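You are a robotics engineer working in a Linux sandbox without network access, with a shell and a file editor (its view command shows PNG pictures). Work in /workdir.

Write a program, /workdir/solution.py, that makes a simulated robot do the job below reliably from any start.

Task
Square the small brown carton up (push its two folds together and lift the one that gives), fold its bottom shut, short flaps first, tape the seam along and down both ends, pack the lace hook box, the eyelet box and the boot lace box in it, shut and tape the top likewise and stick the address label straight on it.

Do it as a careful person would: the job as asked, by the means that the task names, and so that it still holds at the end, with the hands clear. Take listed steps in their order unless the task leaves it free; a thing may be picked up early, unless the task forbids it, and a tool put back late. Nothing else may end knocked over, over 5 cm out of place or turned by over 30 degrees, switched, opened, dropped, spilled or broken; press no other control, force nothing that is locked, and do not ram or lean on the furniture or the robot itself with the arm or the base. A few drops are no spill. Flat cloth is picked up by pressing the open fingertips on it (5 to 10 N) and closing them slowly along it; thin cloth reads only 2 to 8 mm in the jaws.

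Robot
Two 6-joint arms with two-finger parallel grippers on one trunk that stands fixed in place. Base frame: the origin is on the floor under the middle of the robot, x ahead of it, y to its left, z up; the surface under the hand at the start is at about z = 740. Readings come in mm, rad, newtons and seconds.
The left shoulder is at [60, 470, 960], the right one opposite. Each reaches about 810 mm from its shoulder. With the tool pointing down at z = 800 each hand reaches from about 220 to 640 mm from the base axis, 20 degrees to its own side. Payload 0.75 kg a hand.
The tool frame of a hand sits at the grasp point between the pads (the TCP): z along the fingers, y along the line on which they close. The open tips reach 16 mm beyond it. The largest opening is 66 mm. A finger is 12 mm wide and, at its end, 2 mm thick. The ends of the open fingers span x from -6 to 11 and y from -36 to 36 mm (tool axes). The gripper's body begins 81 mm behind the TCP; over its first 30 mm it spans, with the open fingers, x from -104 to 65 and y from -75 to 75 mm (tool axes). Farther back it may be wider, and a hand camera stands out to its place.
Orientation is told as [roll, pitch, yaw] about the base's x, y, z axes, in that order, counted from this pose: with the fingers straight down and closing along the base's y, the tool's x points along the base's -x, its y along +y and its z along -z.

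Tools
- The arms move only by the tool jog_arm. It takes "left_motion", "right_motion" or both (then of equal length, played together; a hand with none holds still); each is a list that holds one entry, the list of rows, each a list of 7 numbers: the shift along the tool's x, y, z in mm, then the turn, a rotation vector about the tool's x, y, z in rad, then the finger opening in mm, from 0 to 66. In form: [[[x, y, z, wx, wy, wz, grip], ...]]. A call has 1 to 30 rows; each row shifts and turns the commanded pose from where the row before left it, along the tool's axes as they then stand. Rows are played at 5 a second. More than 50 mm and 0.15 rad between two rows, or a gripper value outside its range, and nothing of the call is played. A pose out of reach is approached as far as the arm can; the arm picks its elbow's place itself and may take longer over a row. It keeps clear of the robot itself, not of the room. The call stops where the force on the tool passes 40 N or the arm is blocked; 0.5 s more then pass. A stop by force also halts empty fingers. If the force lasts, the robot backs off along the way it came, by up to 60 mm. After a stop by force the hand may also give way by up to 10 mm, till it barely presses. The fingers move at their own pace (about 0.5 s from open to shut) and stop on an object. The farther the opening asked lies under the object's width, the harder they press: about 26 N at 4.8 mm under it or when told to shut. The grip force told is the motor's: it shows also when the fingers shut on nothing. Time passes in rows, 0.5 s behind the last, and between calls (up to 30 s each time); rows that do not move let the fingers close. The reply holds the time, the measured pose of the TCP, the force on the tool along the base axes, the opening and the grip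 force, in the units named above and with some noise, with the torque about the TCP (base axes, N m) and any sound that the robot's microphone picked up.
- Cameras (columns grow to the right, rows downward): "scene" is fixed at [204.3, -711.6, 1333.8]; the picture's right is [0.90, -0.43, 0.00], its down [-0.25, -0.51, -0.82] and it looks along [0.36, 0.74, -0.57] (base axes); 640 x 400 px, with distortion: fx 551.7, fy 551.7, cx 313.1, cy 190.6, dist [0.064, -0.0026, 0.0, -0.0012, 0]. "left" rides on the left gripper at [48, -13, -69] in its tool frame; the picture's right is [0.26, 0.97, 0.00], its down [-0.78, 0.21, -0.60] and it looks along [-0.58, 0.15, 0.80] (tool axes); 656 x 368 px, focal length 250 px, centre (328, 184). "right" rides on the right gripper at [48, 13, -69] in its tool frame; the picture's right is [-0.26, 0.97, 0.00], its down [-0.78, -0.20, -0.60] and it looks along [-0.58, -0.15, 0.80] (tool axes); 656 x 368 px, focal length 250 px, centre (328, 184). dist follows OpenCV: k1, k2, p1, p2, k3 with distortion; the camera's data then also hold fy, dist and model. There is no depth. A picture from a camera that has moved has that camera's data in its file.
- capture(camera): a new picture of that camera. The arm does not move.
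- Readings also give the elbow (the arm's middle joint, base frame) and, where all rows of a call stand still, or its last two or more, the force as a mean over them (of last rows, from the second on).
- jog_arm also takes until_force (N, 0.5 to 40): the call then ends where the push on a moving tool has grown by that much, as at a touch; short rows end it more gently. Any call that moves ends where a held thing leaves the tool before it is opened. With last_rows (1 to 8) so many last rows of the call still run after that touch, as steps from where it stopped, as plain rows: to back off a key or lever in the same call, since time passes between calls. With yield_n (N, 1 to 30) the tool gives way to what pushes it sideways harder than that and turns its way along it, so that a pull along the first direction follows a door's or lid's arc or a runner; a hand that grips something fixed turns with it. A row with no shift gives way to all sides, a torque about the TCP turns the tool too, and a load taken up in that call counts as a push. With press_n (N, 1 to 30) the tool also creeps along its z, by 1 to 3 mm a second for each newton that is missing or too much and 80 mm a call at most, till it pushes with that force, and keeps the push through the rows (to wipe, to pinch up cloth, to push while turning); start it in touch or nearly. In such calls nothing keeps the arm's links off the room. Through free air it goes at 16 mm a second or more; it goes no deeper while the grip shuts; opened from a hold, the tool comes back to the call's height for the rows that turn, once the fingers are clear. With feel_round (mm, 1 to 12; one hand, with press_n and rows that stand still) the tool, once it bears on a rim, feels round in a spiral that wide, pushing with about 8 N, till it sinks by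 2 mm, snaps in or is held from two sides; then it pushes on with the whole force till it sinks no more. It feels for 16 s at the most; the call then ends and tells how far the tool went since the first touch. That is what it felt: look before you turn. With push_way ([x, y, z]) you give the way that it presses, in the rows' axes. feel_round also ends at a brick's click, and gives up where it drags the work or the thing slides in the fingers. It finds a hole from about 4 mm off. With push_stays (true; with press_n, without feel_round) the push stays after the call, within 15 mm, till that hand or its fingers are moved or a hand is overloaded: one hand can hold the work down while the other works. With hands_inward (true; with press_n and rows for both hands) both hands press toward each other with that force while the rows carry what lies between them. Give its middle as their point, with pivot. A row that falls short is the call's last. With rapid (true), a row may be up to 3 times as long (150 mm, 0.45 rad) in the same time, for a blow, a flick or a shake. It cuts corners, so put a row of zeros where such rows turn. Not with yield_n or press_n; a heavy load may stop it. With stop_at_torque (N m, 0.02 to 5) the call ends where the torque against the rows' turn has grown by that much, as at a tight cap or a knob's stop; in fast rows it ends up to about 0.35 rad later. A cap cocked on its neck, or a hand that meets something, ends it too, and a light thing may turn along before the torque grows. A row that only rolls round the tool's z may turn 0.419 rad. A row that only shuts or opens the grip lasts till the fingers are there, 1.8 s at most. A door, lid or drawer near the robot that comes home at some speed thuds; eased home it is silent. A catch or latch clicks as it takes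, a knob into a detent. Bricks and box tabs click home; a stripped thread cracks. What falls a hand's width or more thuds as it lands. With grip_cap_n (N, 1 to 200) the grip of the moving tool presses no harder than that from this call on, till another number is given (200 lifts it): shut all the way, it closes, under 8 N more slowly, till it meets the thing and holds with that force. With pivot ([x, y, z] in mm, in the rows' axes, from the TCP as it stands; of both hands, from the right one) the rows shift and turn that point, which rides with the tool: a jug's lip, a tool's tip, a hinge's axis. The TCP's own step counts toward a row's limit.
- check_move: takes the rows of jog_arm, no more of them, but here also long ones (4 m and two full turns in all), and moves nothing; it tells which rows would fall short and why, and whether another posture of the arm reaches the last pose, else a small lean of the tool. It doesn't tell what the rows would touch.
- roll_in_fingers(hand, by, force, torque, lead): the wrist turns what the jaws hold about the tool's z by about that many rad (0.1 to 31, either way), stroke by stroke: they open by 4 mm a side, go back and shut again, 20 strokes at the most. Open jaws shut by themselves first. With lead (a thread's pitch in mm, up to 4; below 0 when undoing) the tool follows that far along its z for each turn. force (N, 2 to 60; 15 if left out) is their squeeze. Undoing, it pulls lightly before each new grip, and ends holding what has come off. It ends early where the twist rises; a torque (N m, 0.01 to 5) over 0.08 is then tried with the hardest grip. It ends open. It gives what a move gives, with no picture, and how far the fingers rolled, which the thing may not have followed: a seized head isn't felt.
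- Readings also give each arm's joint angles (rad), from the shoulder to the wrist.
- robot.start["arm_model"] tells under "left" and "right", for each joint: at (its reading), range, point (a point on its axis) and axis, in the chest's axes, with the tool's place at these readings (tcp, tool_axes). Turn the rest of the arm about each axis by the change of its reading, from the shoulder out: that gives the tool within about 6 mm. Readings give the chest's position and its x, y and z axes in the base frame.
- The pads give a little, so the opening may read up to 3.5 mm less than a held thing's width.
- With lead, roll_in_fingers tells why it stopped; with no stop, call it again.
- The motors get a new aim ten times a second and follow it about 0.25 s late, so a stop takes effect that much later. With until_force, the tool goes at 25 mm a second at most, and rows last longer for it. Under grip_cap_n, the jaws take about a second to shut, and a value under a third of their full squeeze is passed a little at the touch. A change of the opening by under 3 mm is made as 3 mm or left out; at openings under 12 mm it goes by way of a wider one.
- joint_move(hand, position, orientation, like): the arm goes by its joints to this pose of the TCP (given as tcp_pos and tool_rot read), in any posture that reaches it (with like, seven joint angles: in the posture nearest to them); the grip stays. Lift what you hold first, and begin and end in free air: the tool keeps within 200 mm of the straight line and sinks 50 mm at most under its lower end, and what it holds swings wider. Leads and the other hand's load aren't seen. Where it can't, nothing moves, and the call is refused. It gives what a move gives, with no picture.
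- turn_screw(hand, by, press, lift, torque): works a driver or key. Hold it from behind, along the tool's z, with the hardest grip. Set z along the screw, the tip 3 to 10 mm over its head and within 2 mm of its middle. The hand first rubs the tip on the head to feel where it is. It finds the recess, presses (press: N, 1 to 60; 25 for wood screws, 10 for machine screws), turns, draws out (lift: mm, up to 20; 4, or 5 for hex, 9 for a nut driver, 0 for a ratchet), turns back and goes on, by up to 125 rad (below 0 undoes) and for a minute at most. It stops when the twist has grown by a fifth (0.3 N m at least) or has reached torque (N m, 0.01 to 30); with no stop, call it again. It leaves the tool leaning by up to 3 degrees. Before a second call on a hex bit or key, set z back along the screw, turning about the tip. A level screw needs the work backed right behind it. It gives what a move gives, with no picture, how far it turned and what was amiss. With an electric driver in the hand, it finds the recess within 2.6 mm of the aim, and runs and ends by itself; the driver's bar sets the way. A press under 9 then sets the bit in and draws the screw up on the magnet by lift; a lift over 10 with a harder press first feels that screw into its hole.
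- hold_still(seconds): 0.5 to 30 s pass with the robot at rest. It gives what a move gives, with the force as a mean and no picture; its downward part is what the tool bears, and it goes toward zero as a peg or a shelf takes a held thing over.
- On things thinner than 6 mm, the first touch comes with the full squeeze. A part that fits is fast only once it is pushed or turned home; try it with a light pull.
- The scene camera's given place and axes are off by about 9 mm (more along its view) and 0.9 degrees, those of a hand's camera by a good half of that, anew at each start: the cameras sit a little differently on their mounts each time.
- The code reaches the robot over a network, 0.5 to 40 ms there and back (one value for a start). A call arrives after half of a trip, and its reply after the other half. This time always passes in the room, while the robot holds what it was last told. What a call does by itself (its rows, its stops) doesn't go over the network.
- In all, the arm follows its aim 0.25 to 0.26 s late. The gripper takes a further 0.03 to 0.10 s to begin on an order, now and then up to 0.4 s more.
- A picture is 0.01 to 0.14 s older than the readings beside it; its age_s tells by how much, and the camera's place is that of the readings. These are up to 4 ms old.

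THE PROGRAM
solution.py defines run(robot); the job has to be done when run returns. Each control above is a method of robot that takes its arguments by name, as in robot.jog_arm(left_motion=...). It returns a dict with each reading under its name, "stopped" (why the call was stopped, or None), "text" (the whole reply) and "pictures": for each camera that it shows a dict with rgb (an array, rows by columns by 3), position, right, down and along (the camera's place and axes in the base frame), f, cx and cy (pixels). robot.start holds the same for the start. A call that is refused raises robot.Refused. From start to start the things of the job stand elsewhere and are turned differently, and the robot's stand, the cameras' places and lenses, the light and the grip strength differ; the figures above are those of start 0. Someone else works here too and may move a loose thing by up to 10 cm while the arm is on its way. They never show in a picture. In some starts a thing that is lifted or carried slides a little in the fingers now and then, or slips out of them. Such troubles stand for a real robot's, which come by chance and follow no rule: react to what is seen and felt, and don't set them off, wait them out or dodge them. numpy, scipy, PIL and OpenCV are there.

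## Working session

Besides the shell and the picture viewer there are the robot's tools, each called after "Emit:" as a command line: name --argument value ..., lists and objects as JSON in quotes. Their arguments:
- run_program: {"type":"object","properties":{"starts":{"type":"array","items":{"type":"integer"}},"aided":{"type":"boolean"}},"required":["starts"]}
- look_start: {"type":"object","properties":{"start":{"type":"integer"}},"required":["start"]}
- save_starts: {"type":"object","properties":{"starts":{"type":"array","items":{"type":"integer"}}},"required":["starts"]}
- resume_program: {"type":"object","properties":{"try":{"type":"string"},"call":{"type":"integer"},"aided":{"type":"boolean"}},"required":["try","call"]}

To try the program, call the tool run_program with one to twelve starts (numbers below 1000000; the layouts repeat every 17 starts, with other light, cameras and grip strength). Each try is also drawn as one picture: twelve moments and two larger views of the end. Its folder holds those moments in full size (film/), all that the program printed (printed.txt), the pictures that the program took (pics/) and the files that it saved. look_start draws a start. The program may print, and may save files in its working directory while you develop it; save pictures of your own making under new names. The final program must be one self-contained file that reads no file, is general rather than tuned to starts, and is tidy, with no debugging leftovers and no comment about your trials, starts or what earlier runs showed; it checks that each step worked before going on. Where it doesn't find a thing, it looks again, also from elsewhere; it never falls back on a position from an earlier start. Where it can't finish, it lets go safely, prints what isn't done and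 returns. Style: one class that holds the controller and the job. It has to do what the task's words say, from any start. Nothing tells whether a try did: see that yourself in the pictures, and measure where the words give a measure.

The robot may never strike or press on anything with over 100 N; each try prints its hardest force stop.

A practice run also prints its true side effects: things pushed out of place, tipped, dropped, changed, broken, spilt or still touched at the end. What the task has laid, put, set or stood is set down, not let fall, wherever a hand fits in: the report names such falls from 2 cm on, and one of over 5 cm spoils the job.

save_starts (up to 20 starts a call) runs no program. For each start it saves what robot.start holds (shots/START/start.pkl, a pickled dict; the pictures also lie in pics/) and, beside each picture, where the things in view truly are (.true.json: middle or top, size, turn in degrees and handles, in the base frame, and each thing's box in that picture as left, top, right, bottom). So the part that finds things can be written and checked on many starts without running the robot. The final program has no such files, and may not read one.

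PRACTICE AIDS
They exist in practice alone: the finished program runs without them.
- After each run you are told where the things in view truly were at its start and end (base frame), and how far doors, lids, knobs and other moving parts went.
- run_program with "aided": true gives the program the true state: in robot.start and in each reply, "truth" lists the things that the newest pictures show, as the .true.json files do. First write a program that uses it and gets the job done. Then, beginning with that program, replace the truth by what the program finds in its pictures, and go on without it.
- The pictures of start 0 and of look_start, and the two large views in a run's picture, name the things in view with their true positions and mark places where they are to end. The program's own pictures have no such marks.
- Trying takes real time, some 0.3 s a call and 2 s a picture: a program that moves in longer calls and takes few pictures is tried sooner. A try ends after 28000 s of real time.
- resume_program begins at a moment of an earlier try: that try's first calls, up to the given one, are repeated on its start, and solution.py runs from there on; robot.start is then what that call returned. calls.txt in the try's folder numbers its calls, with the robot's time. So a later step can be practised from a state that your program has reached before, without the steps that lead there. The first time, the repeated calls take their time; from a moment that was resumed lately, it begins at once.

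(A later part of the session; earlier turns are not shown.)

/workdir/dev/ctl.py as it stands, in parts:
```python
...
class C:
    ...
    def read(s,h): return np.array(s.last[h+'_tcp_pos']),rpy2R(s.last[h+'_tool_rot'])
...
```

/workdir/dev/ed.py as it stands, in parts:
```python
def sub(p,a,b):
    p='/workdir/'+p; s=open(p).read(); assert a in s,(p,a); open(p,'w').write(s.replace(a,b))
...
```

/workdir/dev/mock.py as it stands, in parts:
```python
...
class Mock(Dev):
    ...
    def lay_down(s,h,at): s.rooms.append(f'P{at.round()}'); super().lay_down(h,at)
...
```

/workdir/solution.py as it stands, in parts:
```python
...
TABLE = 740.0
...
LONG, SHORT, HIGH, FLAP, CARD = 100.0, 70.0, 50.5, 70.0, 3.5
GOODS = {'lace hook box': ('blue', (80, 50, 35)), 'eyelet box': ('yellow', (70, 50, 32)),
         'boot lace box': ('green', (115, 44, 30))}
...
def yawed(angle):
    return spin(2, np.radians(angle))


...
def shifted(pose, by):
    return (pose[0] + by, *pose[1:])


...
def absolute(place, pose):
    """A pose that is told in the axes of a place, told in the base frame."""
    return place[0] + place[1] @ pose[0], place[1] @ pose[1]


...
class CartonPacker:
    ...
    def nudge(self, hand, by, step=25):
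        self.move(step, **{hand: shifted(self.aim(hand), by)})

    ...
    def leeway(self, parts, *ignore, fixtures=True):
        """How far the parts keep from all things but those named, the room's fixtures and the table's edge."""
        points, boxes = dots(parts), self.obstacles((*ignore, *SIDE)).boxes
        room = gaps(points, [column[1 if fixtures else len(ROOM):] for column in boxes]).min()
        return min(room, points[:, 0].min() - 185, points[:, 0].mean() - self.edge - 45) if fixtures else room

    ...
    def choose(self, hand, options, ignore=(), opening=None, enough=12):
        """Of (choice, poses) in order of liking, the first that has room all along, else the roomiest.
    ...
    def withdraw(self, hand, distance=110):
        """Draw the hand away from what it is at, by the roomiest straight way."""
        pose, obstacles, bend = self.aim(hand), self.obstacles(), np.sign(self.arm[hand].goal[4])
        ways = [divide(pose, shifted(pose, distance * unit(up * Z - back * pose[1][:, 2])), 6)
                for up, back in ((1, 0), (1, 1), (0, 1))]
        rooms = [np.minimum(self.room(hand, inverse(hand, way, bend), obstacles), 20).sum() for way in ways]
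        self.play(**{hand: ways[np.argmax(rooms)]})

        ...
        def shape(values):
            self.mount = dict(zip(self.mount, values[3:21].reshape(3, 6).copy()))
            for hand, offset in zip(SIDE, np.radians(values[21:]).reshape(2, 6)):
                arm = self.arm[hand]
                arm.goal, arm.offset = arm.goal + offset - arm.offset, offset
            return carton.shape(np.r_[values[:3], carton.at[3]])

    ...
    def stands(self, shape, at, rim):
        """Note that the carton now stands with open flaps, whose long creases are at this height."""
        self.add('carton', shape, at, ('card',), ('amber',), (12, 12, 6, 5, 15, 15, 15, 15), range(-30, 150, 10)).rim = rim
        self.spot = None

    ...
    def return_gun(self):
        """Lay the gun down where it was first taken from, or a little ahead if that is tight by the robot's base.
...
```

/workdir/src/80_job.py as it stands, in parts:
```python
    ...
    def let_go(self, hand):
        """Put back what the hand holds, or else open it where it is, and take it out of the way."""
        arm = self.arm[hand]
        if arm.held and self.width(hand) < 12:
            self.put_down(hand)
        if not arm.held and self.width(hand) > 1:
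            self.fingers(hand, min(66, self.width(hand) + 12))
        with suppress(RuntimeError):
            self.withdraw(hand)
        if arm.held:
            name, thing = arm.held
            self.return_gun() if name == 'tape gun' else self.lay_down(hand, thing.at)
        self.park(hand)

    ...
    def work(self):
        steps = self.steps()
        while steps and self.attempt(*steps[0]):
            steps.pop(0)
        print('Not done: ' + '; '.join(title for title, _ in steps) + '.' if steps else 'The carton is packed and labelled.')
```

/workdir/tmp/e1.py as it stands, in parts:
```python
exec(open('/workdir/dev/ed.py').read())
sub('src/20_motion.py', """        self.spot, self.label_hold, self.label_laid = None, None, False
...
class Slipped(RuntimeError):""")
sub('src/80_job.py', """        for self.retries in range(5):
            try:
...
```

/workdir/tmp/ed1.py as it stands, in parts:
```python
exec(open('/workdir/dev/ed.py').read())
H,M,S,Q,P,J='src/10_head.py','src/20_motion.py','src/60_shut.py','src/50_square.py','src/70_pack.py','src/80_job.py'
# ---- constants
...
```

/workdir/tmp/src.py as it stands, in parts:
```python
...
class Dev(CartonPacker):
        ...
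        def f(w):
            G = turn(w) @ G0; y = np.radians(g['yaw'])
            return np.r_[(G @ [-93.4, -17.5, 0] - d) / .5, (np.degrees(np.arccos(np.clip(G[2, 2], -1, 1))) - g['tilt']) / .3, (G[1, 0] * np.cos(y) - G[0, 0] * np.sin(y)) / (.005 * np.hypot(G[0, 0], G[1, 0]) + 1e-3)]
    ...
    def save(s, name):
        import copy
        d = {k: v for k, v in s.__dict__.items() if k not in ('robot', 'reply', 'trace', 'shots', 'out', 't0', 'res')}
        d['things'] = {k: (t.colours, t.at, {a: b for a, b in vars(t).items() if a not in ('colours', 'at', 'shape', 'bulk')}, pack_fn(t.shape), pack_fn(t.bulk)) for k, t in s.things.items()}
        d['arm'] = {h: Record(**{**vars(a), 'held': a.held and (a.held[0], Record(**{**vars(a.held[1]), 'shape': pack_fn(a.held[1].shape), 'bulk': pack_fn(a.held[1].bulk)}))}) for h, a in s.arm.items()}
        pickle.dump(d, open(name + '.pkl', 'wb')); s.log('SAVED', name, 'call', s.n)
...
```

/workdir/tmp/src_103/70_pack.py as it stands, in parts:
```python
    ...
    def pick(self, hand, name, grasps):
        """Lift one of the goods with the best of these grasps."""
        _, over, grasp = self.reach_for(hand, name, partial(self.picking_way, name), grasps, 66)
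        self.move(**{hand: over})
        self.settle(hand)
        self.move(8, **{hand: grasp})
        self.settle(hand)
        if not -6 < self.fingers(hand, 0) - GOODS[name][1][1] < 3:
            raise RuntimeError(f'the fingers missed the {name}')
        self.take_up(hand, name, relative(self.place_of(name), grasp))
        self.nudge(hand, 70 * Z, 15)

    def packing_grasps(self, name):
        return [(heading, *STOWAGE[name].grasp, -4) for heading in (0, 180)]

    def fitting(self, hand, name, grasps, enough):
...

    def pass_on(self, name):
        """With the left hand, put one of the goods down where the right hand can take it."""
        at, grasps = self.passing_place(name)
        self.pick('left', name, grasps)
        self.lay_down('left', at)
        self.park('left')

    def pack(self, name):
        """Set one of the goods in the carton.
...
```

View /workdir/tmp/ends105.png

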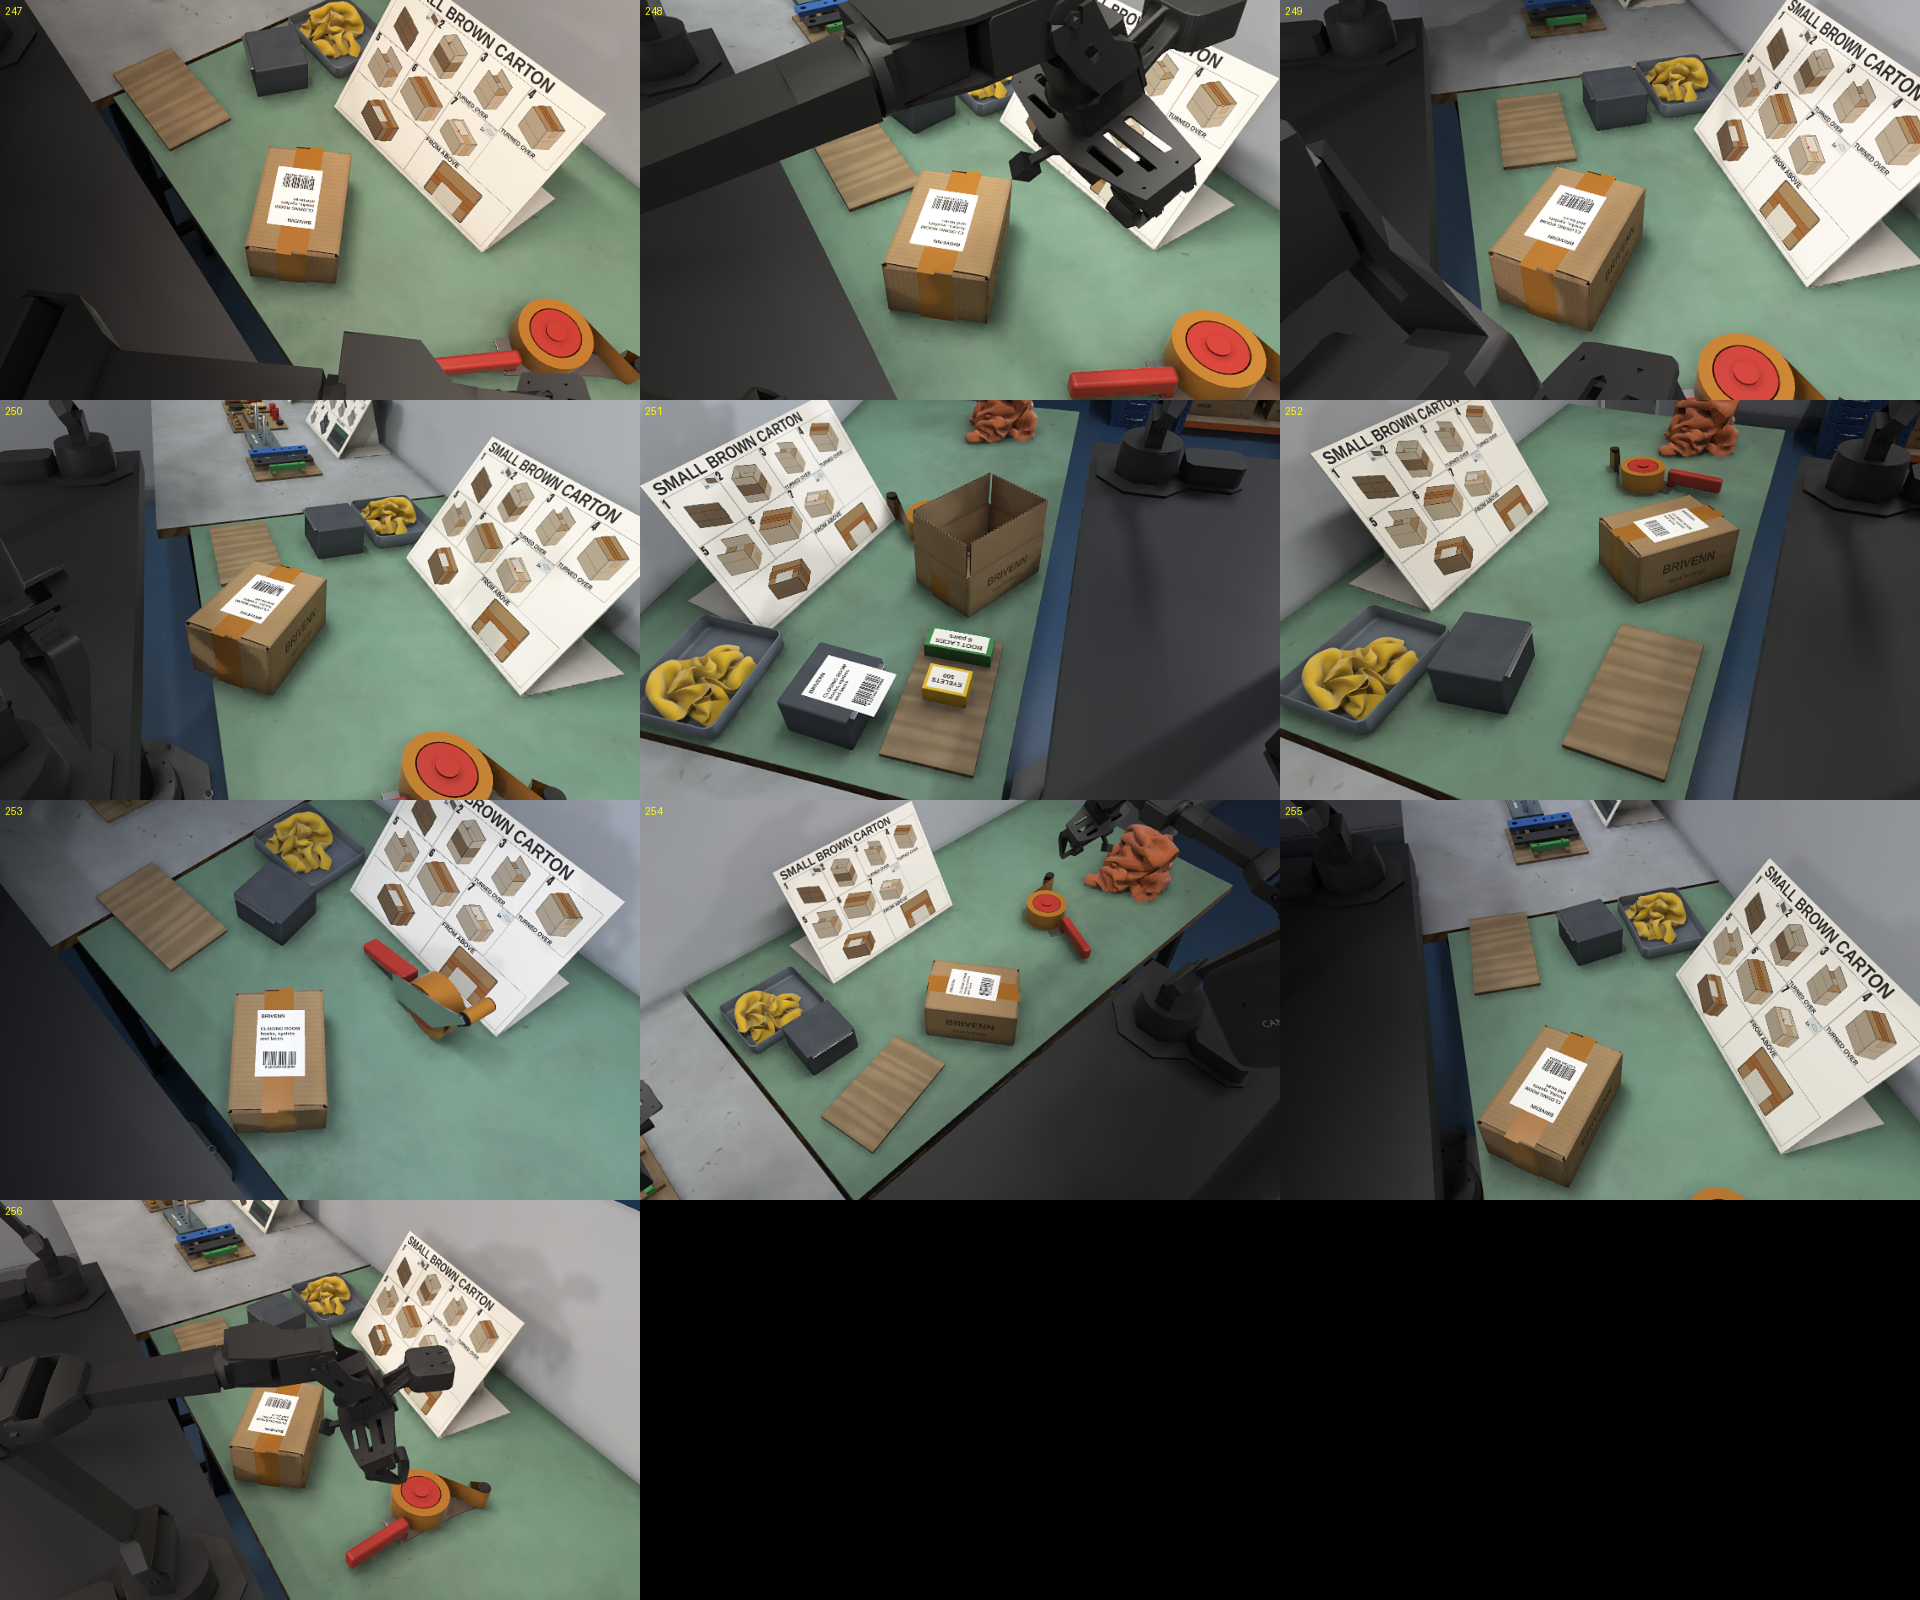

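View /workdir/runs/105_start251/film.png

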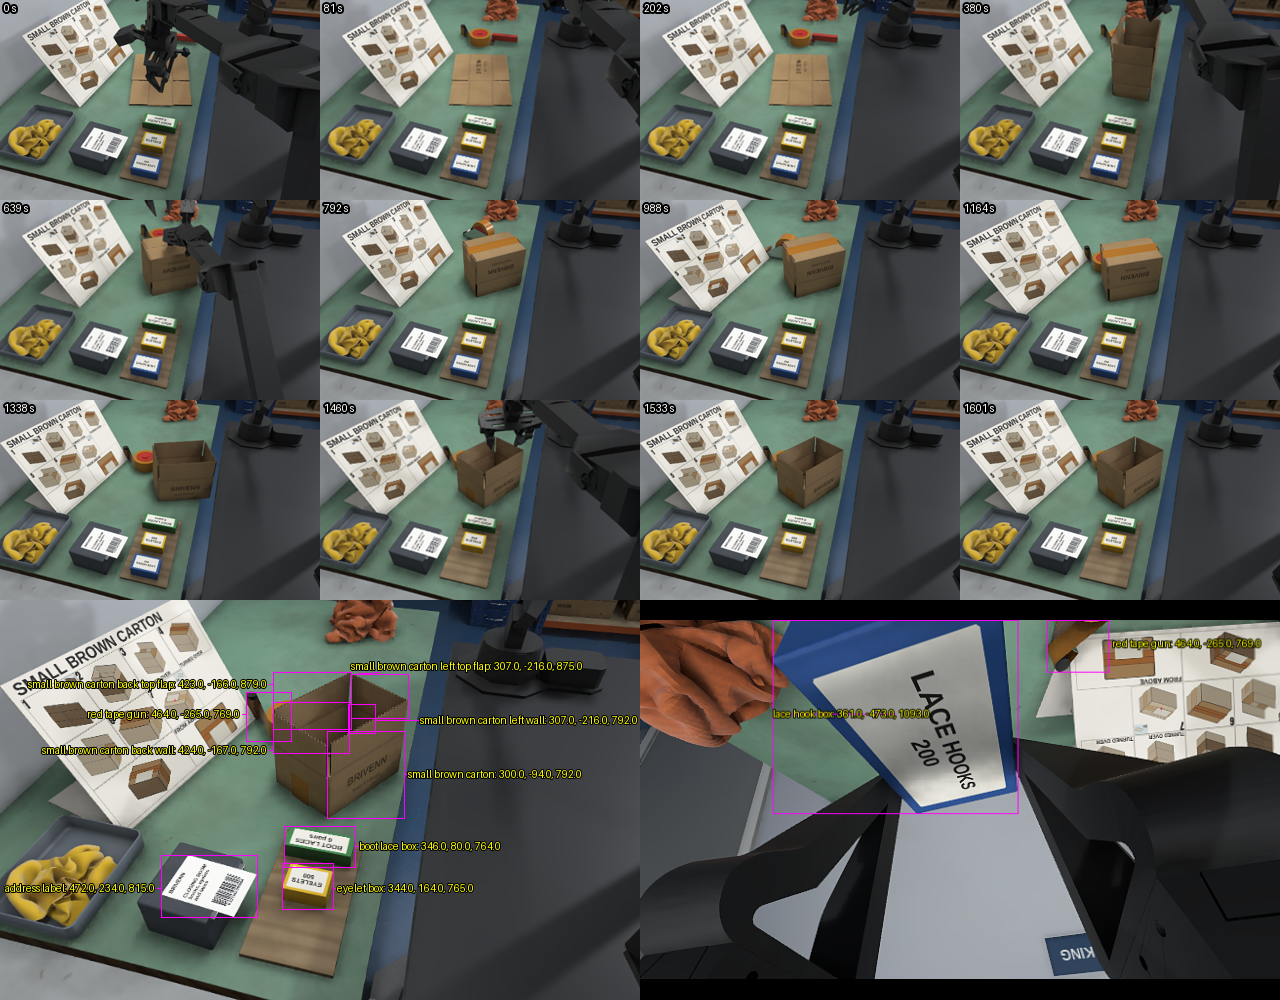

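```bash
cd /workdir; cat > tmp/e2.py <<'E'
exec(open('/workdir/dev/ed.py').read())
sub('src/70_pack.py', """        self.nudge(hand, 70 * Z, 15)
""", """        try:
            self.nudge(hand, 70 * Z, 15)
        except Unreachable:
            self.withdraw(hand, 70)
""")
sub('src/70_pack.py', '''    def pass_on(self, name):
''', '''    def set_aside(self, hand):
        """Lay the box in the hand down where it was taken from, or else on the nearest free place that can be reached."""
        thing = self.arm[hand].held[1]
        grid = product(range(280, 480, 40), range(-480, 481, 40), (0, 40, -40, 80, -80))
        spots = sorted((np.array([x, y, thing.at[2] + turned, TABLE]) for x, y, turned in grid),
                       key=lambda at: np.linalg.norm(at - thing.at))
        for at in [thing.at, *spots]:
            if self.arm[hand].held and (at is thing.at or self.leeway(thing.shape(at)) > 15):
                with suppress(RuntimeError):
                    self.lay_down(hand, at)

    def pass_on(self, name):
''')
sub('src/80_job.py', """            name, thing = arm.held
            self.return_gun() if name == 'tape gun' else self.lay_down(hand, thing.at)
""", """            self.return_gun() if arm.held[0] == 'tape gun' else self.set_aside(hand)
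""")
sub('src/80_job.py', """        print('Not done: ' + '; '.join(title for title, _ in steps) + '.' if steps else 'The carton is packed and labelled.')
""", """        undone = [title for title, _ in steps] + ['putting the tape gun back'] * (self.gun_home is not None)
        print(f"Not done: {'; '.join(undone)}." if undone else 'The carton is packed and labelled.')
""")
E
python3 tmp/e2.py; cat > dev/t23.py <<'E'
exec(open('/workdir/dev/mock.py').read())
s=Mock(13); s.things['tape gun'].at=np.array([464,-265,6,769.])
s.stands(upright_carton,np.r_[360,-133,57,90,np.zeros(4)],TABLE+CARD+2*HIGH-1)
for n in GOODS:
    try: s.pack(n); print(n,'ok',s.rooms)
    except Exception as e:
        print(n,e,[f.name for f in traceback.extract_tb(e.__traceback__)],s.rooms); t=time.time()
        for h in ('right','left'): s.let_go(h)
        print('held',s.arm['right'].held,s.things[n].at,time.time()-t)
s=Mock(13); s.stands(upright_carton,np.r_[360,-133,57,90,np.zeros(4)],TABLE+CARD+2*HIGH-1)
n='lace hook box'; s.pass_on(n); s.pick('right',n,s.packing_grasps(n)); s.arm['right'].held[1].at=np.array([340,260,0,749.]); s.reply['right_width']=50
t=time.time(); s.set_aside('right'); print(s.arm['right'].held,s.things[n].at,len(s.rooms),time.time()-t)
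s.pack(n); print('packed'); s.steps=lambda:[]; s.work(); s.gun_home=1; s.work()
E
(timeout 50 python3 dev/t23.py > tmp/a.txt 2>&1 & timeout 50 python3 dev/t6.py 5 > tmp/b.txt 2>&1; wait); cut -c1-300 tmp/a.txt tmp/b.txt; cat src/*.py > solution.py; python3 -m pyflakes solution.py
```

```text
lace hook box ok ['P[345.  80.   1. 779.]']
eyelet box ok ['P[345.  80.   1. 779.]', 'P[345.  80.   1. 779.]']
boot lace box ok ['P[345.  80.   1. 779.]', 'P[345.  80.   1. 779.]', 'P[300.  80.   0. 749.]']
None [ 440. -240.   40.  740.] 165 1.40718412399292
Traceback (most recent call last):
  File "/workdir/dev/t23.py", line 13, in <module>
    s.pack(n); print('packed'); s.steps=lambda:[]; s.work(); s.gun_home=1; s.work()
    ~~~~~~^^^
  File "/workdir/tmp/src.py", line 1992, in pack
    self.pass_on(name)
    ~~~~~~~~~~~~^^^^^^
  File "/workdir/tmp/src.py", line 1974, in pass_on
    at, grasps = self.passing_place(name)
                 ~~~~~~~~~~~~~~~~~~^^^^^^
  File "/workdir/tmp/src.py", line 1943, in passing_place
    raise RuntimeError(f'there is no place to pass the {name} on')
RuntimeError: there is no place to pass the lace hook box on
5 ok drag[-0. -1.] B[0. 0. 0.] U[ 389. -210.   25.] T[0. 0. 0.] P[327.  33.   4. 779.] P[327.  33.   4. 779.] 1093s cpu13
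python3.13: No module named pyflakes
```

```bash
cd /workdir; sed -i 's/self.leeway(thing.shape(at)) > 15):/self.leeway(thing.shape(at)) > 35):/' src/70_pack.py; sed -i "s/^s.pack(n); print('packed')/s.retries=1; s.pack(n); print('packed')/" dev/t23.py; timeout 50 python3 dev/t23.py 2>&1 | cut -c1-200; cat src/*.py > solution.py; python3 -c "import ast;ast.parse(open('solution.py').read())"; cp solution.py tmp/final_106.py; diff tmp/final_105.py solution.py
```

```text
lace hook box ok ['P[345.  80.   1. 779.]']
eyelet box ok ['P[345.  80.   1. 779.]', 'P[345.  80.   1. 779.]']
boot lace box ok ['P[345.  80.   1. 779.]', 'P[345.  80.   1. 779.]', 'P[300.  80.   0. 749.]']
None [ 440. -280.   40.  740.] 133 1.5555565357208252
Traceback (most recent call last):
  File "/workdir/dev/t23.py", line 13, in <module>
    s.retries=1; s.pack(n); print('packed'); s.steps=lambda:[]; s.work(); s.gun_home=1; s.work()
                 ~~~~~~^^^
  File "/workdir/tmp/src.py", line 1992, in pack
    self.pass_on(name)
    ~~~~~~~~~~~~^^^^^^
  File "/workdir/tmp/src.py", line 1974, in pass_on
    at, grasps = self.passing_place(name)
                 ~~~~~~~~~~~~~~~~~~^^^^^^
  File "/workdir/tmp/src.py", line 1943, in passing_place
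    raise RuntimeError(f'there is no place to pass the {name} on')
RuntimeError: there is no place to pass the lace hook box on
1910c1910,1913
<         self.nudge(hand, 70 * Z, 15)
---
>         try:
>             self.nudge(hand, 70 * Z, 15)
>         except Unreachable:
>             self.withdraw(hand, 70)
1957a1961,1971
>     def set_aside(self, hand):
>         """Lay the box in the hand down where it was taken from, or else on the nearest free place that can be reached."""
>         thing = self.arm[hand].held[1]
>         grid = product(range(280, 480, 40), range(-480, 481, 40), (0, 40, -40, 80, -80))
>         spots = sorted((np.array([x, y, thing.at[2] + turned, TABLE]) for x, y, turned in grid),
>                        key=lambda at: np.linalg.norm(at - thing.at))
>         for at in [thing.at, *spots]:
>             if self.arm[hand].held and (at is thing.at or self.leeway(thing.shape(at)) > 35):
>                 with suppress(RuntimeError):
>                     self.lay_down(hand, at)
> 
2154,2155c2168
<             name, thing = arm.held
<             self.return_gun() if name == 'tape gun' else self.lay_down(hand, thing.at)
---
>             self.return_gun() if arm.held[0] == 'tape gun' else self.set_aside(hand)
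2189c2202,2203
<         print('Not done: ' + '; '.join(title for title, _ in steps) + '.' if steps else 'The carton is packed and labelled.')
---
>         undone = [title for title, _ in steps] + ['putting the tape gun back'] * (self.gun_home is not None)
>         print(f"Not done: {'; '.join(undone)}." if undone else 'The carton is packed and labelled.')
```

```bash
cd /workdir; cat > tmp/e3.py <<'E'
exec(open('/workdir/dev/ed.py').read())
sub('src/70_pack.py', """        for at in [thing.at, *spots]:
            if self.arm[hand].held and (at is thing.at or self.leeway(thing.shape(at)) > 35):
""", """
        def roomy(at):
            rest = absolute((np.r_[at[:2], at[3]], yawed(at[2])), self.arm[hand].grasp)
            way = [shifted(rest, by) for by in (70 * Z, 15 * Z - 80 * rest[1][:, 2], 0)]
            return self.leeway(thing.shape(at)) > 15 and self.choose(hand, [(None, way)], ['table'], 66).room > 10

        for at in [thing.at, *spots]:
            if self.arm[hand].held and (at is thing.at or roomy(at)):
""")
E
python3 tmp/e3.py; timeout 50 python3 dev/t23.py 2>&1 | cut -c1-200; cat src/*.py > solution.py; python3 -c "import ast;ast.parse(open('solution.py').read())"; cp solution.py tmp/final_106.py
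```

```text
lace hook box ok ['P[345.  80.   1. 779.]']
eyelet box ok ['P[345.  80.   1. 779.]', 'P[345.  80.   1. 779.]']
boot lace box ok ['P[345.  80.   1. 779.]', 'P[345.  80.   1. 779.]', 'P[300.  80.   0. 749.]']
None [ 440. -280.   80.  740.] 4 0.9944958686828613
packed
The carton is packed and labelled.
Not done: putting the tape gun back.
```

Emit:
run_program --starts '[257,258,259,260,261,262]'

```text
start 257: the program ran to its end; ended at 1551 s after 758 calls; force stops 0; side effects: none; picture: runs/106_start257/film.png
truly, at the start (base frame, mm): small brown carton middle [422.0, -148.0, 742.0], turned -95.0 degrees; lace hook box middle [377.0, 133.0, 766.0], turned 98.0 degrees; small brown carton inside top [378.0, -144.0, 814.0], turned -95.0 degrees; eyelet box middle [365.0, 219.0, 765.0], turned 98.0 degrees; boot lace box middle [353.0, 302.0, 764.0], turned 98.0 degrees; address label middle [516.0, 83.0, 815.0], turned -82.0 degrees; small brown carton left bottom flap middle [342.0, -111.0, 748.0], turned to 0.0 degrees (shut 90.0, open 0.0); small brown carton front bottom flap middle [336.0, -141.0, 742.0], turned to -0.0 degrees (shut 90.0, open 0.0); small brown carton back bottom flap middle [324.0, -280.0, 751.0], turned to 0.0 degrees (shut 90.0, open 0.0); small brown carton left wall middle [425.0, -118.0, 748.0], turned to 2.0 degrees (shut 90.0, open 0.0); goods board middle [365.0, 217.0, 744.0], turned 98.0 degrees; small brown carton back wall middle [410.0, -288.0, 751.0], turned to 178.0 degrees (shut 90.0, open 0.0); small brown carton left top flap middle [507.0, -125.0, 748.0], turned to 0.0 degrees (shut 90.0, open 0.0); small brown carton front top flap middle [508.0, -156.0, 742.0], turned to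 -0.0 degrees (shut 90.0, open 0.0); small brown carton back top flap middle [496.0, -295.0, 751.0], turned to 0.0 degrees (shut 90.0, open 0.0); label feeder middle [541.0, 87.0, 777.0], turned -82.0 degrees
truly, at the end (base frame, mm): small brown carton middle [310.0, -150.0, 792.0], turned 50.0 degrees; address label middle [375.0, -201.0, 845.0], turned -41.0 degrees; small brown carton left top flap middle [323.0, -243.0, 838.0], turned to 92.3 degrees (shut 90.0, open 0.0); small brown carton back top flap middle [396.0, -214.0, 843.0], turned to 90.3 degrees (shut 90.0, open 0.0); small brown carton left wall middle [301.0, -271.0, 792.0], turned to 87.3 degrees (shut 90.0, open 0.0); small brown carton back wall middle [423.0, -238.0, 792.0], turned to 92.7 degrees (shut 90.0, open 0.0); small brown carton front top flap middle [337.0, -173.0, 843.0], turned to 90.3 degrees (shut 90.0, open 0.0); red tape gun middle [514.0, -604.0, 769.0], turned -33.0 degrees; small brown carton right top flap middle [411.0, -144.0, 839.0], turned to 90.1 degrees (shut 90.0, open 0.0)
truly, parts that move: small brown carton left bottom flap turns from 90 (shut) to 0 (open) degrees: 0 at the start, 0 to 151.7 on the way, 89.8 at the end; small brown carton front bottom flap turns from 90 (shut) to 0 (open) degrees: -0 at the start, -0 to 90.4 on the way, 90 at the end; small brown carton back bottom flap turns from 90 (shut) to 0 (open) degrees: 0 at the start, -19.7 to 90.5 on the way, 90 at the end; small brown carton left wall turns from 90 (shut) to 0 (open) degrees: 2 at the start, 2 to 135 on the way, 87.3 at the end; small brown carton back wall turns from 90 (shut) to 0 (open) degrees: 178 at the start, 45 to 178 on the way, 92.7 at the end; small brown carton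 left top flap turns from 90 (shut) to 0 (open) degrees: 0 at the start, 0 to 152.5 on the way, 92.3 at the end; small brown carton front top flap turns from 90 (shut) to 0 (open) degrees: -0 at the start, -1 to 90.4 on the way, 90.3 at the end; small brown carton back top flap turns from 90 (shut) to 0 (open) degrees: 0 at the start, -2.2 to 90.4 on the way, 90.3 at the end
The carton is packed and labelled.

start 258: the program ran to its end; ended at 1755 s after 869 calls; force stops 0; side effects: none; picture: runs/106_start258/film.png
truly, at the start (base frame, mm): small brown carton middle [440.0, -278.0, 742.0], turned -76.0 degrees; lace hook box middle [321.0, 122.0, 766.0], turned 88.0 degrees; small brown carton inside top [397.0, -289.0, 813.0], turned -76.0 degrees; eyelet box middle [324.0, 209.0, 765.0], turned 88.0 degrees; boot lace box middle [326.0, 293.0, 764.0], turned 88.0 degrees; address label middle [532.0, 33.0, 815.0], turned -90.0 degrees; small brown carton left wall middle [433.0, -249.0, 748.0], turned to 2.0 degrees (shut 90.0, open 0.0); small brown carton left bottom flap middle [353.0, -269.0, 748.0], turned to 0.0 degrees (shut 90.0, open 0.0); small brown carton front bottom flap middle [356.0, -299.0, 742.0], turned to 0.0 degrees (shut 90.0, open 0.0); small brown carton back wall middle [473.0, -414.0, 751.0], turned to 178.0 degrees (shut 90.0, open 0.0); small brown carton back bottom flap middle [389.0, -435.0, 751.0], turned to 0.0 degrees (shut 90.0, open 0.0); small brown carton left top flap middle [513.0, -230.0, 748.0], turned to 0.0 degrees (shut 90.0, open 0.0); small brown carton front top flap middle [524.0, -258.0, 742.0], turned to 0.0 degrees (shut 90.0, open 0.0); small brown carton back top flap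 middle [557.0, -394.0, 751.0], turned to 0.0 degrees (shut 90.0, open 0.0); goods board middle [324.0, 207.0, 744.0], turned 88.0 degrees; red tape gun middle [447.0, -604.0, 769.0], turned 14.0 degrees
truly, at the end (base frame, mm): small brown carton middle [310.0, -160.0, 792.0], turned 49.0 degrees; address label middle [373.0, -206.0, 845.0], turned -40.0 degrees; edge fence middle [543.0, 502.0, 769.0], turned -180.0 degrees; striker plate middle [543.0, 564.0, 765.0], turned -180.0 degrees; plate board middle [543.0, 568.0, 750.0], turned -90.0 degrees; red tape gun middle [464.0, -609.0, 769.0], turned 11.0 degrees
truly, parts that move: small brown carton left wall turns from 90 (shut) to 0 (open) degrees: 2 at the start, 2 to 135 on the way, 87.7 at the end; small brown carton left bottom flap turns from 90 (shut) to 0 (open) degrees: 0 at the start, 0 to 152.3 on the way, 89.9 at the end; small brown carton front bottom flap turns from 90 (shut) to 0 (open) degrees: 0 at the start, -0.7 to 90.5 on the way, 90 at the end; small brown carton back wall turns from 90 (shut) to 0 (open) degrees: 178 at the start, 45 to 178 on the way, 92.3 at the end; small brown carton back bottom flap turns from 90 (shut) to 0 (open) degrees: 0 at the start, -13.5 to 90.6 on the way, 90 at the end; small brown carton left top flap turns from 90 (shut) to 0 (open) degrees: 0 at the start, 0 to 152.4 on the way, 92.2 at the end; small brown carton front top flap turns from 90 (shut) to 0 (open) degrees: 0 at the start, -2.2 to 90.4 on the way, 90.4 at the end; small brown carton back top flap turns from 90 (shut) to 0 (open) degrees: 0 at the start, -2.6 to 90.5 on the way, 90.2 at the end
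Trouble in shutting and taping the top: the move was stopped (stopped in row 15 (right hand): the held thing left the tool; the commanded pose is now the measured one).
The carton is packed and labelled.

start 259: the program ran to its end; ended at 1679 s after 810 calls; force stops 0; side effects: none; picture: runs/106_start259/film.png
truly, at the start (base frame, mm): small brown carton middle [396.0, -182.0, 742.0], turned -97.0 degrees; lace hook box middle [296.0, 14.0, 766.0], turned 83.0 degrees; small brown carton inside top [352.0, -177.0, 813.0], turned -97.0 degrees; eyelet box middle [308.0, 100.0, 765.0], turned 83.0 degrees; boot lace box middle [318.0, 183.0, 764.0], turned 83.0 degrees; address label middle [464.0, 111.0, 815.0], turned -105.0 degrees; small brown carton left wall middle [399.0, -152.0, 748.0], turned to 2.0 degrees (shut 90.0, open 0.0); small brown carton left bottom flap middle [318.0, -142.0, 748.0], turned to 0.0 degrees (shut 90.0, open 0.0); small brown carton front bottom flap middle [310.0, -172.0, 742.0], turned to 0.0 degrees (shut 90.0, open 0.0); small brown carton back wall middle [379.0, -321.0, 751.0], turned to 178.0 degrees (shut 90.0, open 0.0); small brown carton back bottom flap middle [294.0, -311.0, 751.0], turned to 0.0 degrees (shut 90.0, open 0.0); goods board middle [307.0, 98.0, 744.0], turned 83.0 degrees; small brown carton left top flap middle [481.0, -162.0, 748.0], turned to 0.0 degrees (shut 90.0, open 0.0); small brown carton front top flap middle [482.0, -192.0, 742.0], turned to 0.0 degrees (shut 90.0, open 0.0); small brown carton right wall middle [376.0, -351.0, 744.0], turned to 2.0 degrees (shut 90.0, open 0.0); small brown carton right bottom flap middle [294.0, -341.0, 744.0], turned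 to -0.0 degrees (shut 90.0, open 0.0)
truly, at the end (base frame, mm): small brown carton middle [301.0, -151.0, 792.0], turned 48.0 degrees; address label middle [353.0, -190.0, 845.0], turned 138.0 degrees; edge fence middle [493.0, 552.0, 769.0], turned -180.0 degrees; striker plate middle [493.0, 614.0, 765.0], turned -180.0 degrees; plate board middle [493.0, 618.0, 750.0], turned -90.0 degrees; red tape gun middle [460.0, -543.0, 769.0], turned 17.0 degrees; small brown carton left wall middle [288.0, -273.0, 792.0], turned to 87.3 degrees (shut 90.0, open 0.0); small brown carton left top flap middle [311.0, -245.0, 839.0], turned to 90.0 degrees (shut 90.0, open 0.0)
truly, parts that move: small brown carton left wall turns from 90 (shut) to 0 (open) degrees: 2 at the start, 2 to 135 on the way, 87.3 at the end; small brown carton left bottom flap turns from 90 (shut) to 0 (open) degrees: 0 at the start, 0 to 154.2 on the way, 89.9 at the end; small brown carton front bottom flap turns from 90 (shut) to 0 (open) degrees: 0 at the start, 0 to 90.4 on the way, 90.2 at the end; small brown carton back wall turns from 90 (shut) to 0 (open) degrees: 178 at the start, 45 to 178 on the way, 92.7 at the end; small brown carton back bottom flap turns from 90 (shut) to 0 (open) degrees: 0 at the start, -18.5 to 90.5 on the way, 90 at the end; small brown carton left top flap turns from 90 (shut) to 0 (open) degrees: 0 at the start, 0 to 151.9 on the way, 90 at the end; small brown carton front top flap turns from 90 (shut) to 0 (open) degrees: 0 at the start, -2 to 90.4 on the way, 90.3 at the end; small brown carton right wall turns from 90 (shut) to 0 (open) degrees: 2 at the start, 2 to 135 on the way, 87.3 at the end
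Trouble in shutting and taping the bottom: the move was stopped (stopped in row 12 (right hand): the held thing left the tool; the commanded pose is now the measured one).
The carton is packed and labelled.

start 260: the program ran to its end; ended at 2131 s after 1120 calls; force stops 0; side effects: none; picture: runs/106_start260/film.png
truly, at the start (base frame, mm): small brown carton middle [405.0, -157.0, 742.0], turned -93.0 degrees; lace hook box middle [316.0, 203.0, 766.0], turned -86.0 degrees; small brown carton inside top [361.0, -155.0, 813.0], turned -93.0 degrees; eyelet box middle [321.0, 117.0, 765.0], turned -86.0 degrees; boot lace box middle [327.0, 33.0, 764.0], turned -86.0 degrees; address label middle [461.0, 171.0, 815.0], turned -101.0 degrees; goods board middle [321.0, 119.0, 744.0], turned -86.0 degrees; label feeder middle [486.0, 167.0, 777.0], turned -101.0 degrees; small brown carton left bottom flap middle [325.0, -122.0, 748.0], turned to 0.0 degrees (shut 90.0, open 0.0); small brown carton front bottom flap middle [319.0, -152.0, 742.0], turned to 0.0 degrees (shut 90.0, open 0.0); small brown carton left wall middle [407.0, -127.0, 748.0], turned to 2.0 degrees (shut 90.0, open 0.0); small brown carton back bottom flap middle [312.0, -292.0, 751.0], turned to 0.0 degrees (shut 90.0, open 0.0); small brown carton back wall middle [398.0, -297.0, 751.0], turned to 178.0 degrees (shut 90.0, open 0.0); small brown carton right bottom flap middle [314.0, -322.0, 744.0], turned to -0.0 degrees (shut 90.0, open 0.0); small brown carton left top flap middle [489.0, -131.0, 748.0], turned to 0.0 degrees (shut 90.0, open 0.0); small brown carton front top flap middle [492.0, -162.0, 742.0], turned to 0.0 degrees (shut 90.0, open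 0.0)
truly, at the end (base frame, mm): small brown carton middle [318.0, -151.0, 792.0], turned 49.0 degrees; address label middle [367.0, -190.0, 845.0], turned 139.0 degrees; orange t-shirt middle [407.0, -897.0, 784.0], its own corners (two of the hem, then the upper outer ends) [[501.0, -889.0, 744.0], [396.0, -917.0, 742.0], [487.0, -768.0, 752.0], [476.0, -957.0, 741.0]], the middle of its top edge [296.0, -865.0, 744.0], 12% lying open
truly, parts that move: small brown carton left bottom flap turns from 90 (shut) to 0 (open) degrees: 0 at the start, 0 to 154.1 on the way, 89.8 at the end; small brown carton front bottom flap turns from 90 (shut) to 0 (open) degrees: 0 at the start, 0 to 90.5 on the way, 90 at the end; small brown carton left wall turns from 90 (shut) to 0 (open) degrees: 2 at the start, 2 to 135 on the way, 87.5 at the end; small brown carton back bottom flap turns from 90 (shut) to 0 (open) degrees: 0 at the start, -18.9 to 90.4 on the way, 90 at the end; small brown carton back wall turns from 90 (shut) to 0 (open) degrees: 178 at the start, 45 to 178 on the way, 92.5 at the end; small brown carton right bottom flap turns from 90 (shut) to 0 (open) degrees: -0 at the start, -0 to 153.5 on the way, 89.7 at the end; small brown carton left top flap turns from 90 (shut) to 0 (open) degrees: 0 at the start, 0 to 142.8 on the way, 90 at the end; small brown carton front top flap turns from 90 (shut) to 0 (open) degrees: 0 at the start, -0.9 to 90.5 on the way, 90.4 at the end
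Trouble in shutting and taping the bottom: the roller did not get past the edge.
Trouble in shutting and taping the top: the tape did not stick.
The carton is packed and labelled.

start 261: the program ran to its end; ended at 2136 s after 1098 calls; force stops 0; side effects: none; picture: runs/106_start261/film.png
truly, at the start (base frame, mm): small brown carton middle [361.0, -193.0, 742.0], turned -65.0 degrees; lace hook box middle [379.0, 367.0, 766.0], turned -85.0 degrees; small brown carton inside top [320.0, -212.0, 813.0], turned -65.0 degrees; eyelet box middle [386.0, 280.0, 765.0], turned -85.0 degrees; boot lace box middle [393.0, 196.0, 764.0], turned -85.0 degrees; address label middle [534.0, 168.0, 815.0], turned -88.0 degrees; small brown carton left wall middle [348.0, -166.0, 748.0], turned to 2.0 degrees (shut 90.0, open 0.0); small brown carton left bottom flap middle [273.0, -201.0, 748.0], turned to 0.0 degrees (shut 90.0, open 0.0); small brown carton left top flap middle [423.0, -131.0, 748.0], turned to 0.0 degrees (shut 90.0, open 0.0); small brown carton front bottom flap middle [282.0, -230.0, 742.0], turned to 0.0 degrees (shut 90.0, open 0.0); small brown carton front top flap middle [439.0, -157.0, 742.0], turned to 0.0 degrees (shut 90.0, open 0.0); small brown carton back wall middle [419.0, -320.0, 751.0], turned to 178.0 degrees (shut 90.0, open 0.0); small brown carton back bottom flap middle [341.0, -357.0, 751.0], turned to 0.0 degrees (shut 90.0, open 0.0); small brown carton back top flap middle [498.0, -284.0, 751.0], turned to 0.0 degrees (shut 90.0, open 0.0); goods board middle [386.0, 282.0, 744.0], turned -85.0 degrees; carton leaflet middle [690.0, -134.0, 873.0], turned -92.0 degrees
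truly, at the end (base frame, mm): address label middle [345.0, -191.0, 845.0], turned 139.0 degrees; orange t-shirt middle [456.0, -848.0, 784.0], its own corners (two of the hem, then the upper outer ends) [[550.0, -839.0, 744.0], [446.0, -867.0, 742.0], [537.0, -719.0, 752.0], [525.0, -907.0, 741.0]], the middle of its top edge [346.0, -815.0, 744.0], 12% lying open; edge fence middle [543.0, 602.0, 769.0], turned -180.0 degrees; goods board middle [386.0, 282.0, 744.0], turned -85.0 degrees; striker plate middle [543.0, 664.0, 765.0], turned -180.0 degrees; red tape gun middle [500.0, -562.0, 769.0], turned -35.0 degrees
truly, parts that move: small brown carton left wall turns from 90 (shut) to 0 (open) degrees: 2 at the start, 2 to 135 on the way, 88.9 at the end; small brown carton left bottom flap turns from 90 (shut) to 0 (open) degrees: 0 at the start, 0 to 150.8 on the way, 89.7 at the end; small brown carton left top flap turns from 90 (shut) to 0 (open) degrees: 0 at the start, 0 to 142.6 on the way, 91.2 at the end; small brown carton front bottom flap turns from 90 (shut) to 0 (open) degrees: 0 at the start, 0 to 90.6 on the way, 90 at the end; small brown carton front top flap turns from 90 (shut) to 0 (open) degrees: 0 at the start, -34.1 to 90.7 on the way, 90.4 at the end; small brown carton back wall turns from 90 (shut) to 0 (open) degrees: 178 at the start, 45 to 178 on the way, 91.1 at the end; small brown carton back bottom flap turns from 90 (shut) to 0 (open) degrees: 0 at the start, -15.1 to 90.7 on the way, 90 at the end; small brown carton back top flap turns from 90 (shut) to 0 (open) degrees: 0 at the start, -4.6 to 90.7 on the way, 90.3 at the end
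Trouble in shutting and taping the bottom: the tape did not stick.
Trouble in packing the lace hook box: the move was stopped (stopped in row 5 (right hand): the held thing left the tool; the commanded pose is now the measured one).
Trouble in packing the lace hook box: the move was stopped (stopped in row 5 (right hand): the held thing left the tool; the commanded pose is now the measured one).
The carton is packed and labelled.

start 262: the program ran to its end; ended at 1651 s after 807 calls; force stops 0; side effects: none; picture: runs/106_start262/film.png
truly, at the start (base frame, mm): small brown carton middle [440.0, -61.0, 742.0], turned -93.0 degrees; lace hook box middle [322.0, 318.0, 766.0], turned -87.0 degrees; small brown carton inside top [395.0, -58.0, 813.0], turned -93.0 degrees; eyelet box middle [327.0, 231.0, 765.0], turned -87.0 degrees; boot lace box middle [331.0, 147.0, 764.0], turned -87.0 degrees; address label middle [522.0, 281.0, 815.0], turned -90.0 degrees; small brown carton left bottom flap middle [359.0, -26.0, 748.0], turned to 0.0 degrees (shut 90.0, open 0.0); small brown carton front bottom flap middle [353.0, -56.0, 742.0], turned to 0.0 degrees (shut 90.0, open 0.0); small brown carton left wall middle [441.0, -31.0, 748.0], turned to 2.0 degrees (shut 90.0, open 0.0); small brown carton back bottom flap middle [346.0, -196.0, 751.0], turned to 0.0 degrees (shut 90.0, open 0.0); small brown carton back wall middle [432.0, -200.0, 751.0], turned to 178.0 degrees (shut 90.0, open 0.0); small brown carton right bottom flap middle [348.0, -226.0, 744.0], turned to -0.0 degrees (shut 90.0, open 0.0); small brown carton left top flap middle [524.0, -35.0, 748.0], turned to 0.0 degrees (shut 90.0, open 0.0); small brown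 carton front top flap middle [526.0, -65.0, 742.0], turned to 0.0 degrees (shut 90.0, open 0.0); small brown carton right wall middle [430.0, -231.0, 744.0], turned to 2.0 degrees (shut 90.0, open 0.0); goods board middle [327.0, 233.0, 744.0], turned -87.0 degrees
truly, at the end (base frame, mm): small brown carton middle [308.0, -154.0, 792.0], turned 47.0 degrees; address label middle [356.0, -198.0, 845.0], turned 137.0 degrees; orange t-shirt middle [456.0, -798.0, 784.0], its own corners (two of the hem, then the upper outer ends) [[550.0, -789.0, 744.0], [446.0, -817.0, 742.0], [536.0, -669.0, 752.0], [525.0, -857.0, 741.0]], the middle of its top edge [346.0, -765.0, 744.0], 12% lying open; label feeder middle [548.0, 282.0, 777.0], turned -90.0 degrees; edge fence middle [543.0, 652.0, 769.0], turned -180.0 degrees; goods board middle [327.0, 233.0, 744.0], turned -87.0 degrees
truly, parts that move: small brown carton left bottom flap turns from 90 (shut) to 0 (open) degrees: 0 at the start, 0 to 150.8 on the way, 89.7 at the end; small brown carton front bottom flap turns from 90 (shut) to 0 (open) degrees: 0 at the start, 0 to 90.4 on the way, 90 at the end; small brown carton left wall turns from 90 (shut) to 0 (open) degrees: 2 at the start, 2 to 135 on the way, 87.8 at the end; small brown carton back bottom flap turns from 90 (shut) to 0 (open) degrees: 0 at the start, -16 to 90.6 on the way, 90 at the end; small brown carton back wall turns from 90 (shut) to 0 (open) degrees: 178 at the start, 45 to 178 on the way, 92.2 at the end; small brown carton right bottom flap turns from 90 (shut) to 0 (open) degrees: -0 at the start, -0 to 154.1 on the way, 89.7 at the end; small brown carton left top flap turns from 90 (shut) to 0 (open) degrees: 0 at the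 start, 0 to 142.9 on the way, 90 at the end; small brown carton front top flap turns from 90 (shut) to 0 (open) degrees: 0 at the start, -1.2 to 90.4 on the way, 90.3 at the end
The carton is packed and labelled.
```

```bash
cd /workdir; cmp solution.py tmp/final_106.py && echo same; python3 - <<'E'
from PIL import Image, ImageDraw
S=Image.new('RGB',(1920,800))
for i,n in enumerate(range(257,263)):
    im=Image.open(f'runs/106_start{n}/film.png').convert('RGB').crop((0,600,640,1000))
    ImageDraw.Draw(im).text((5,385),str(n),fill='white'); S.paste(im,(i%3*640,i//3*400))
S.save('tmp/ends106.png')
E
```

```text
same
```

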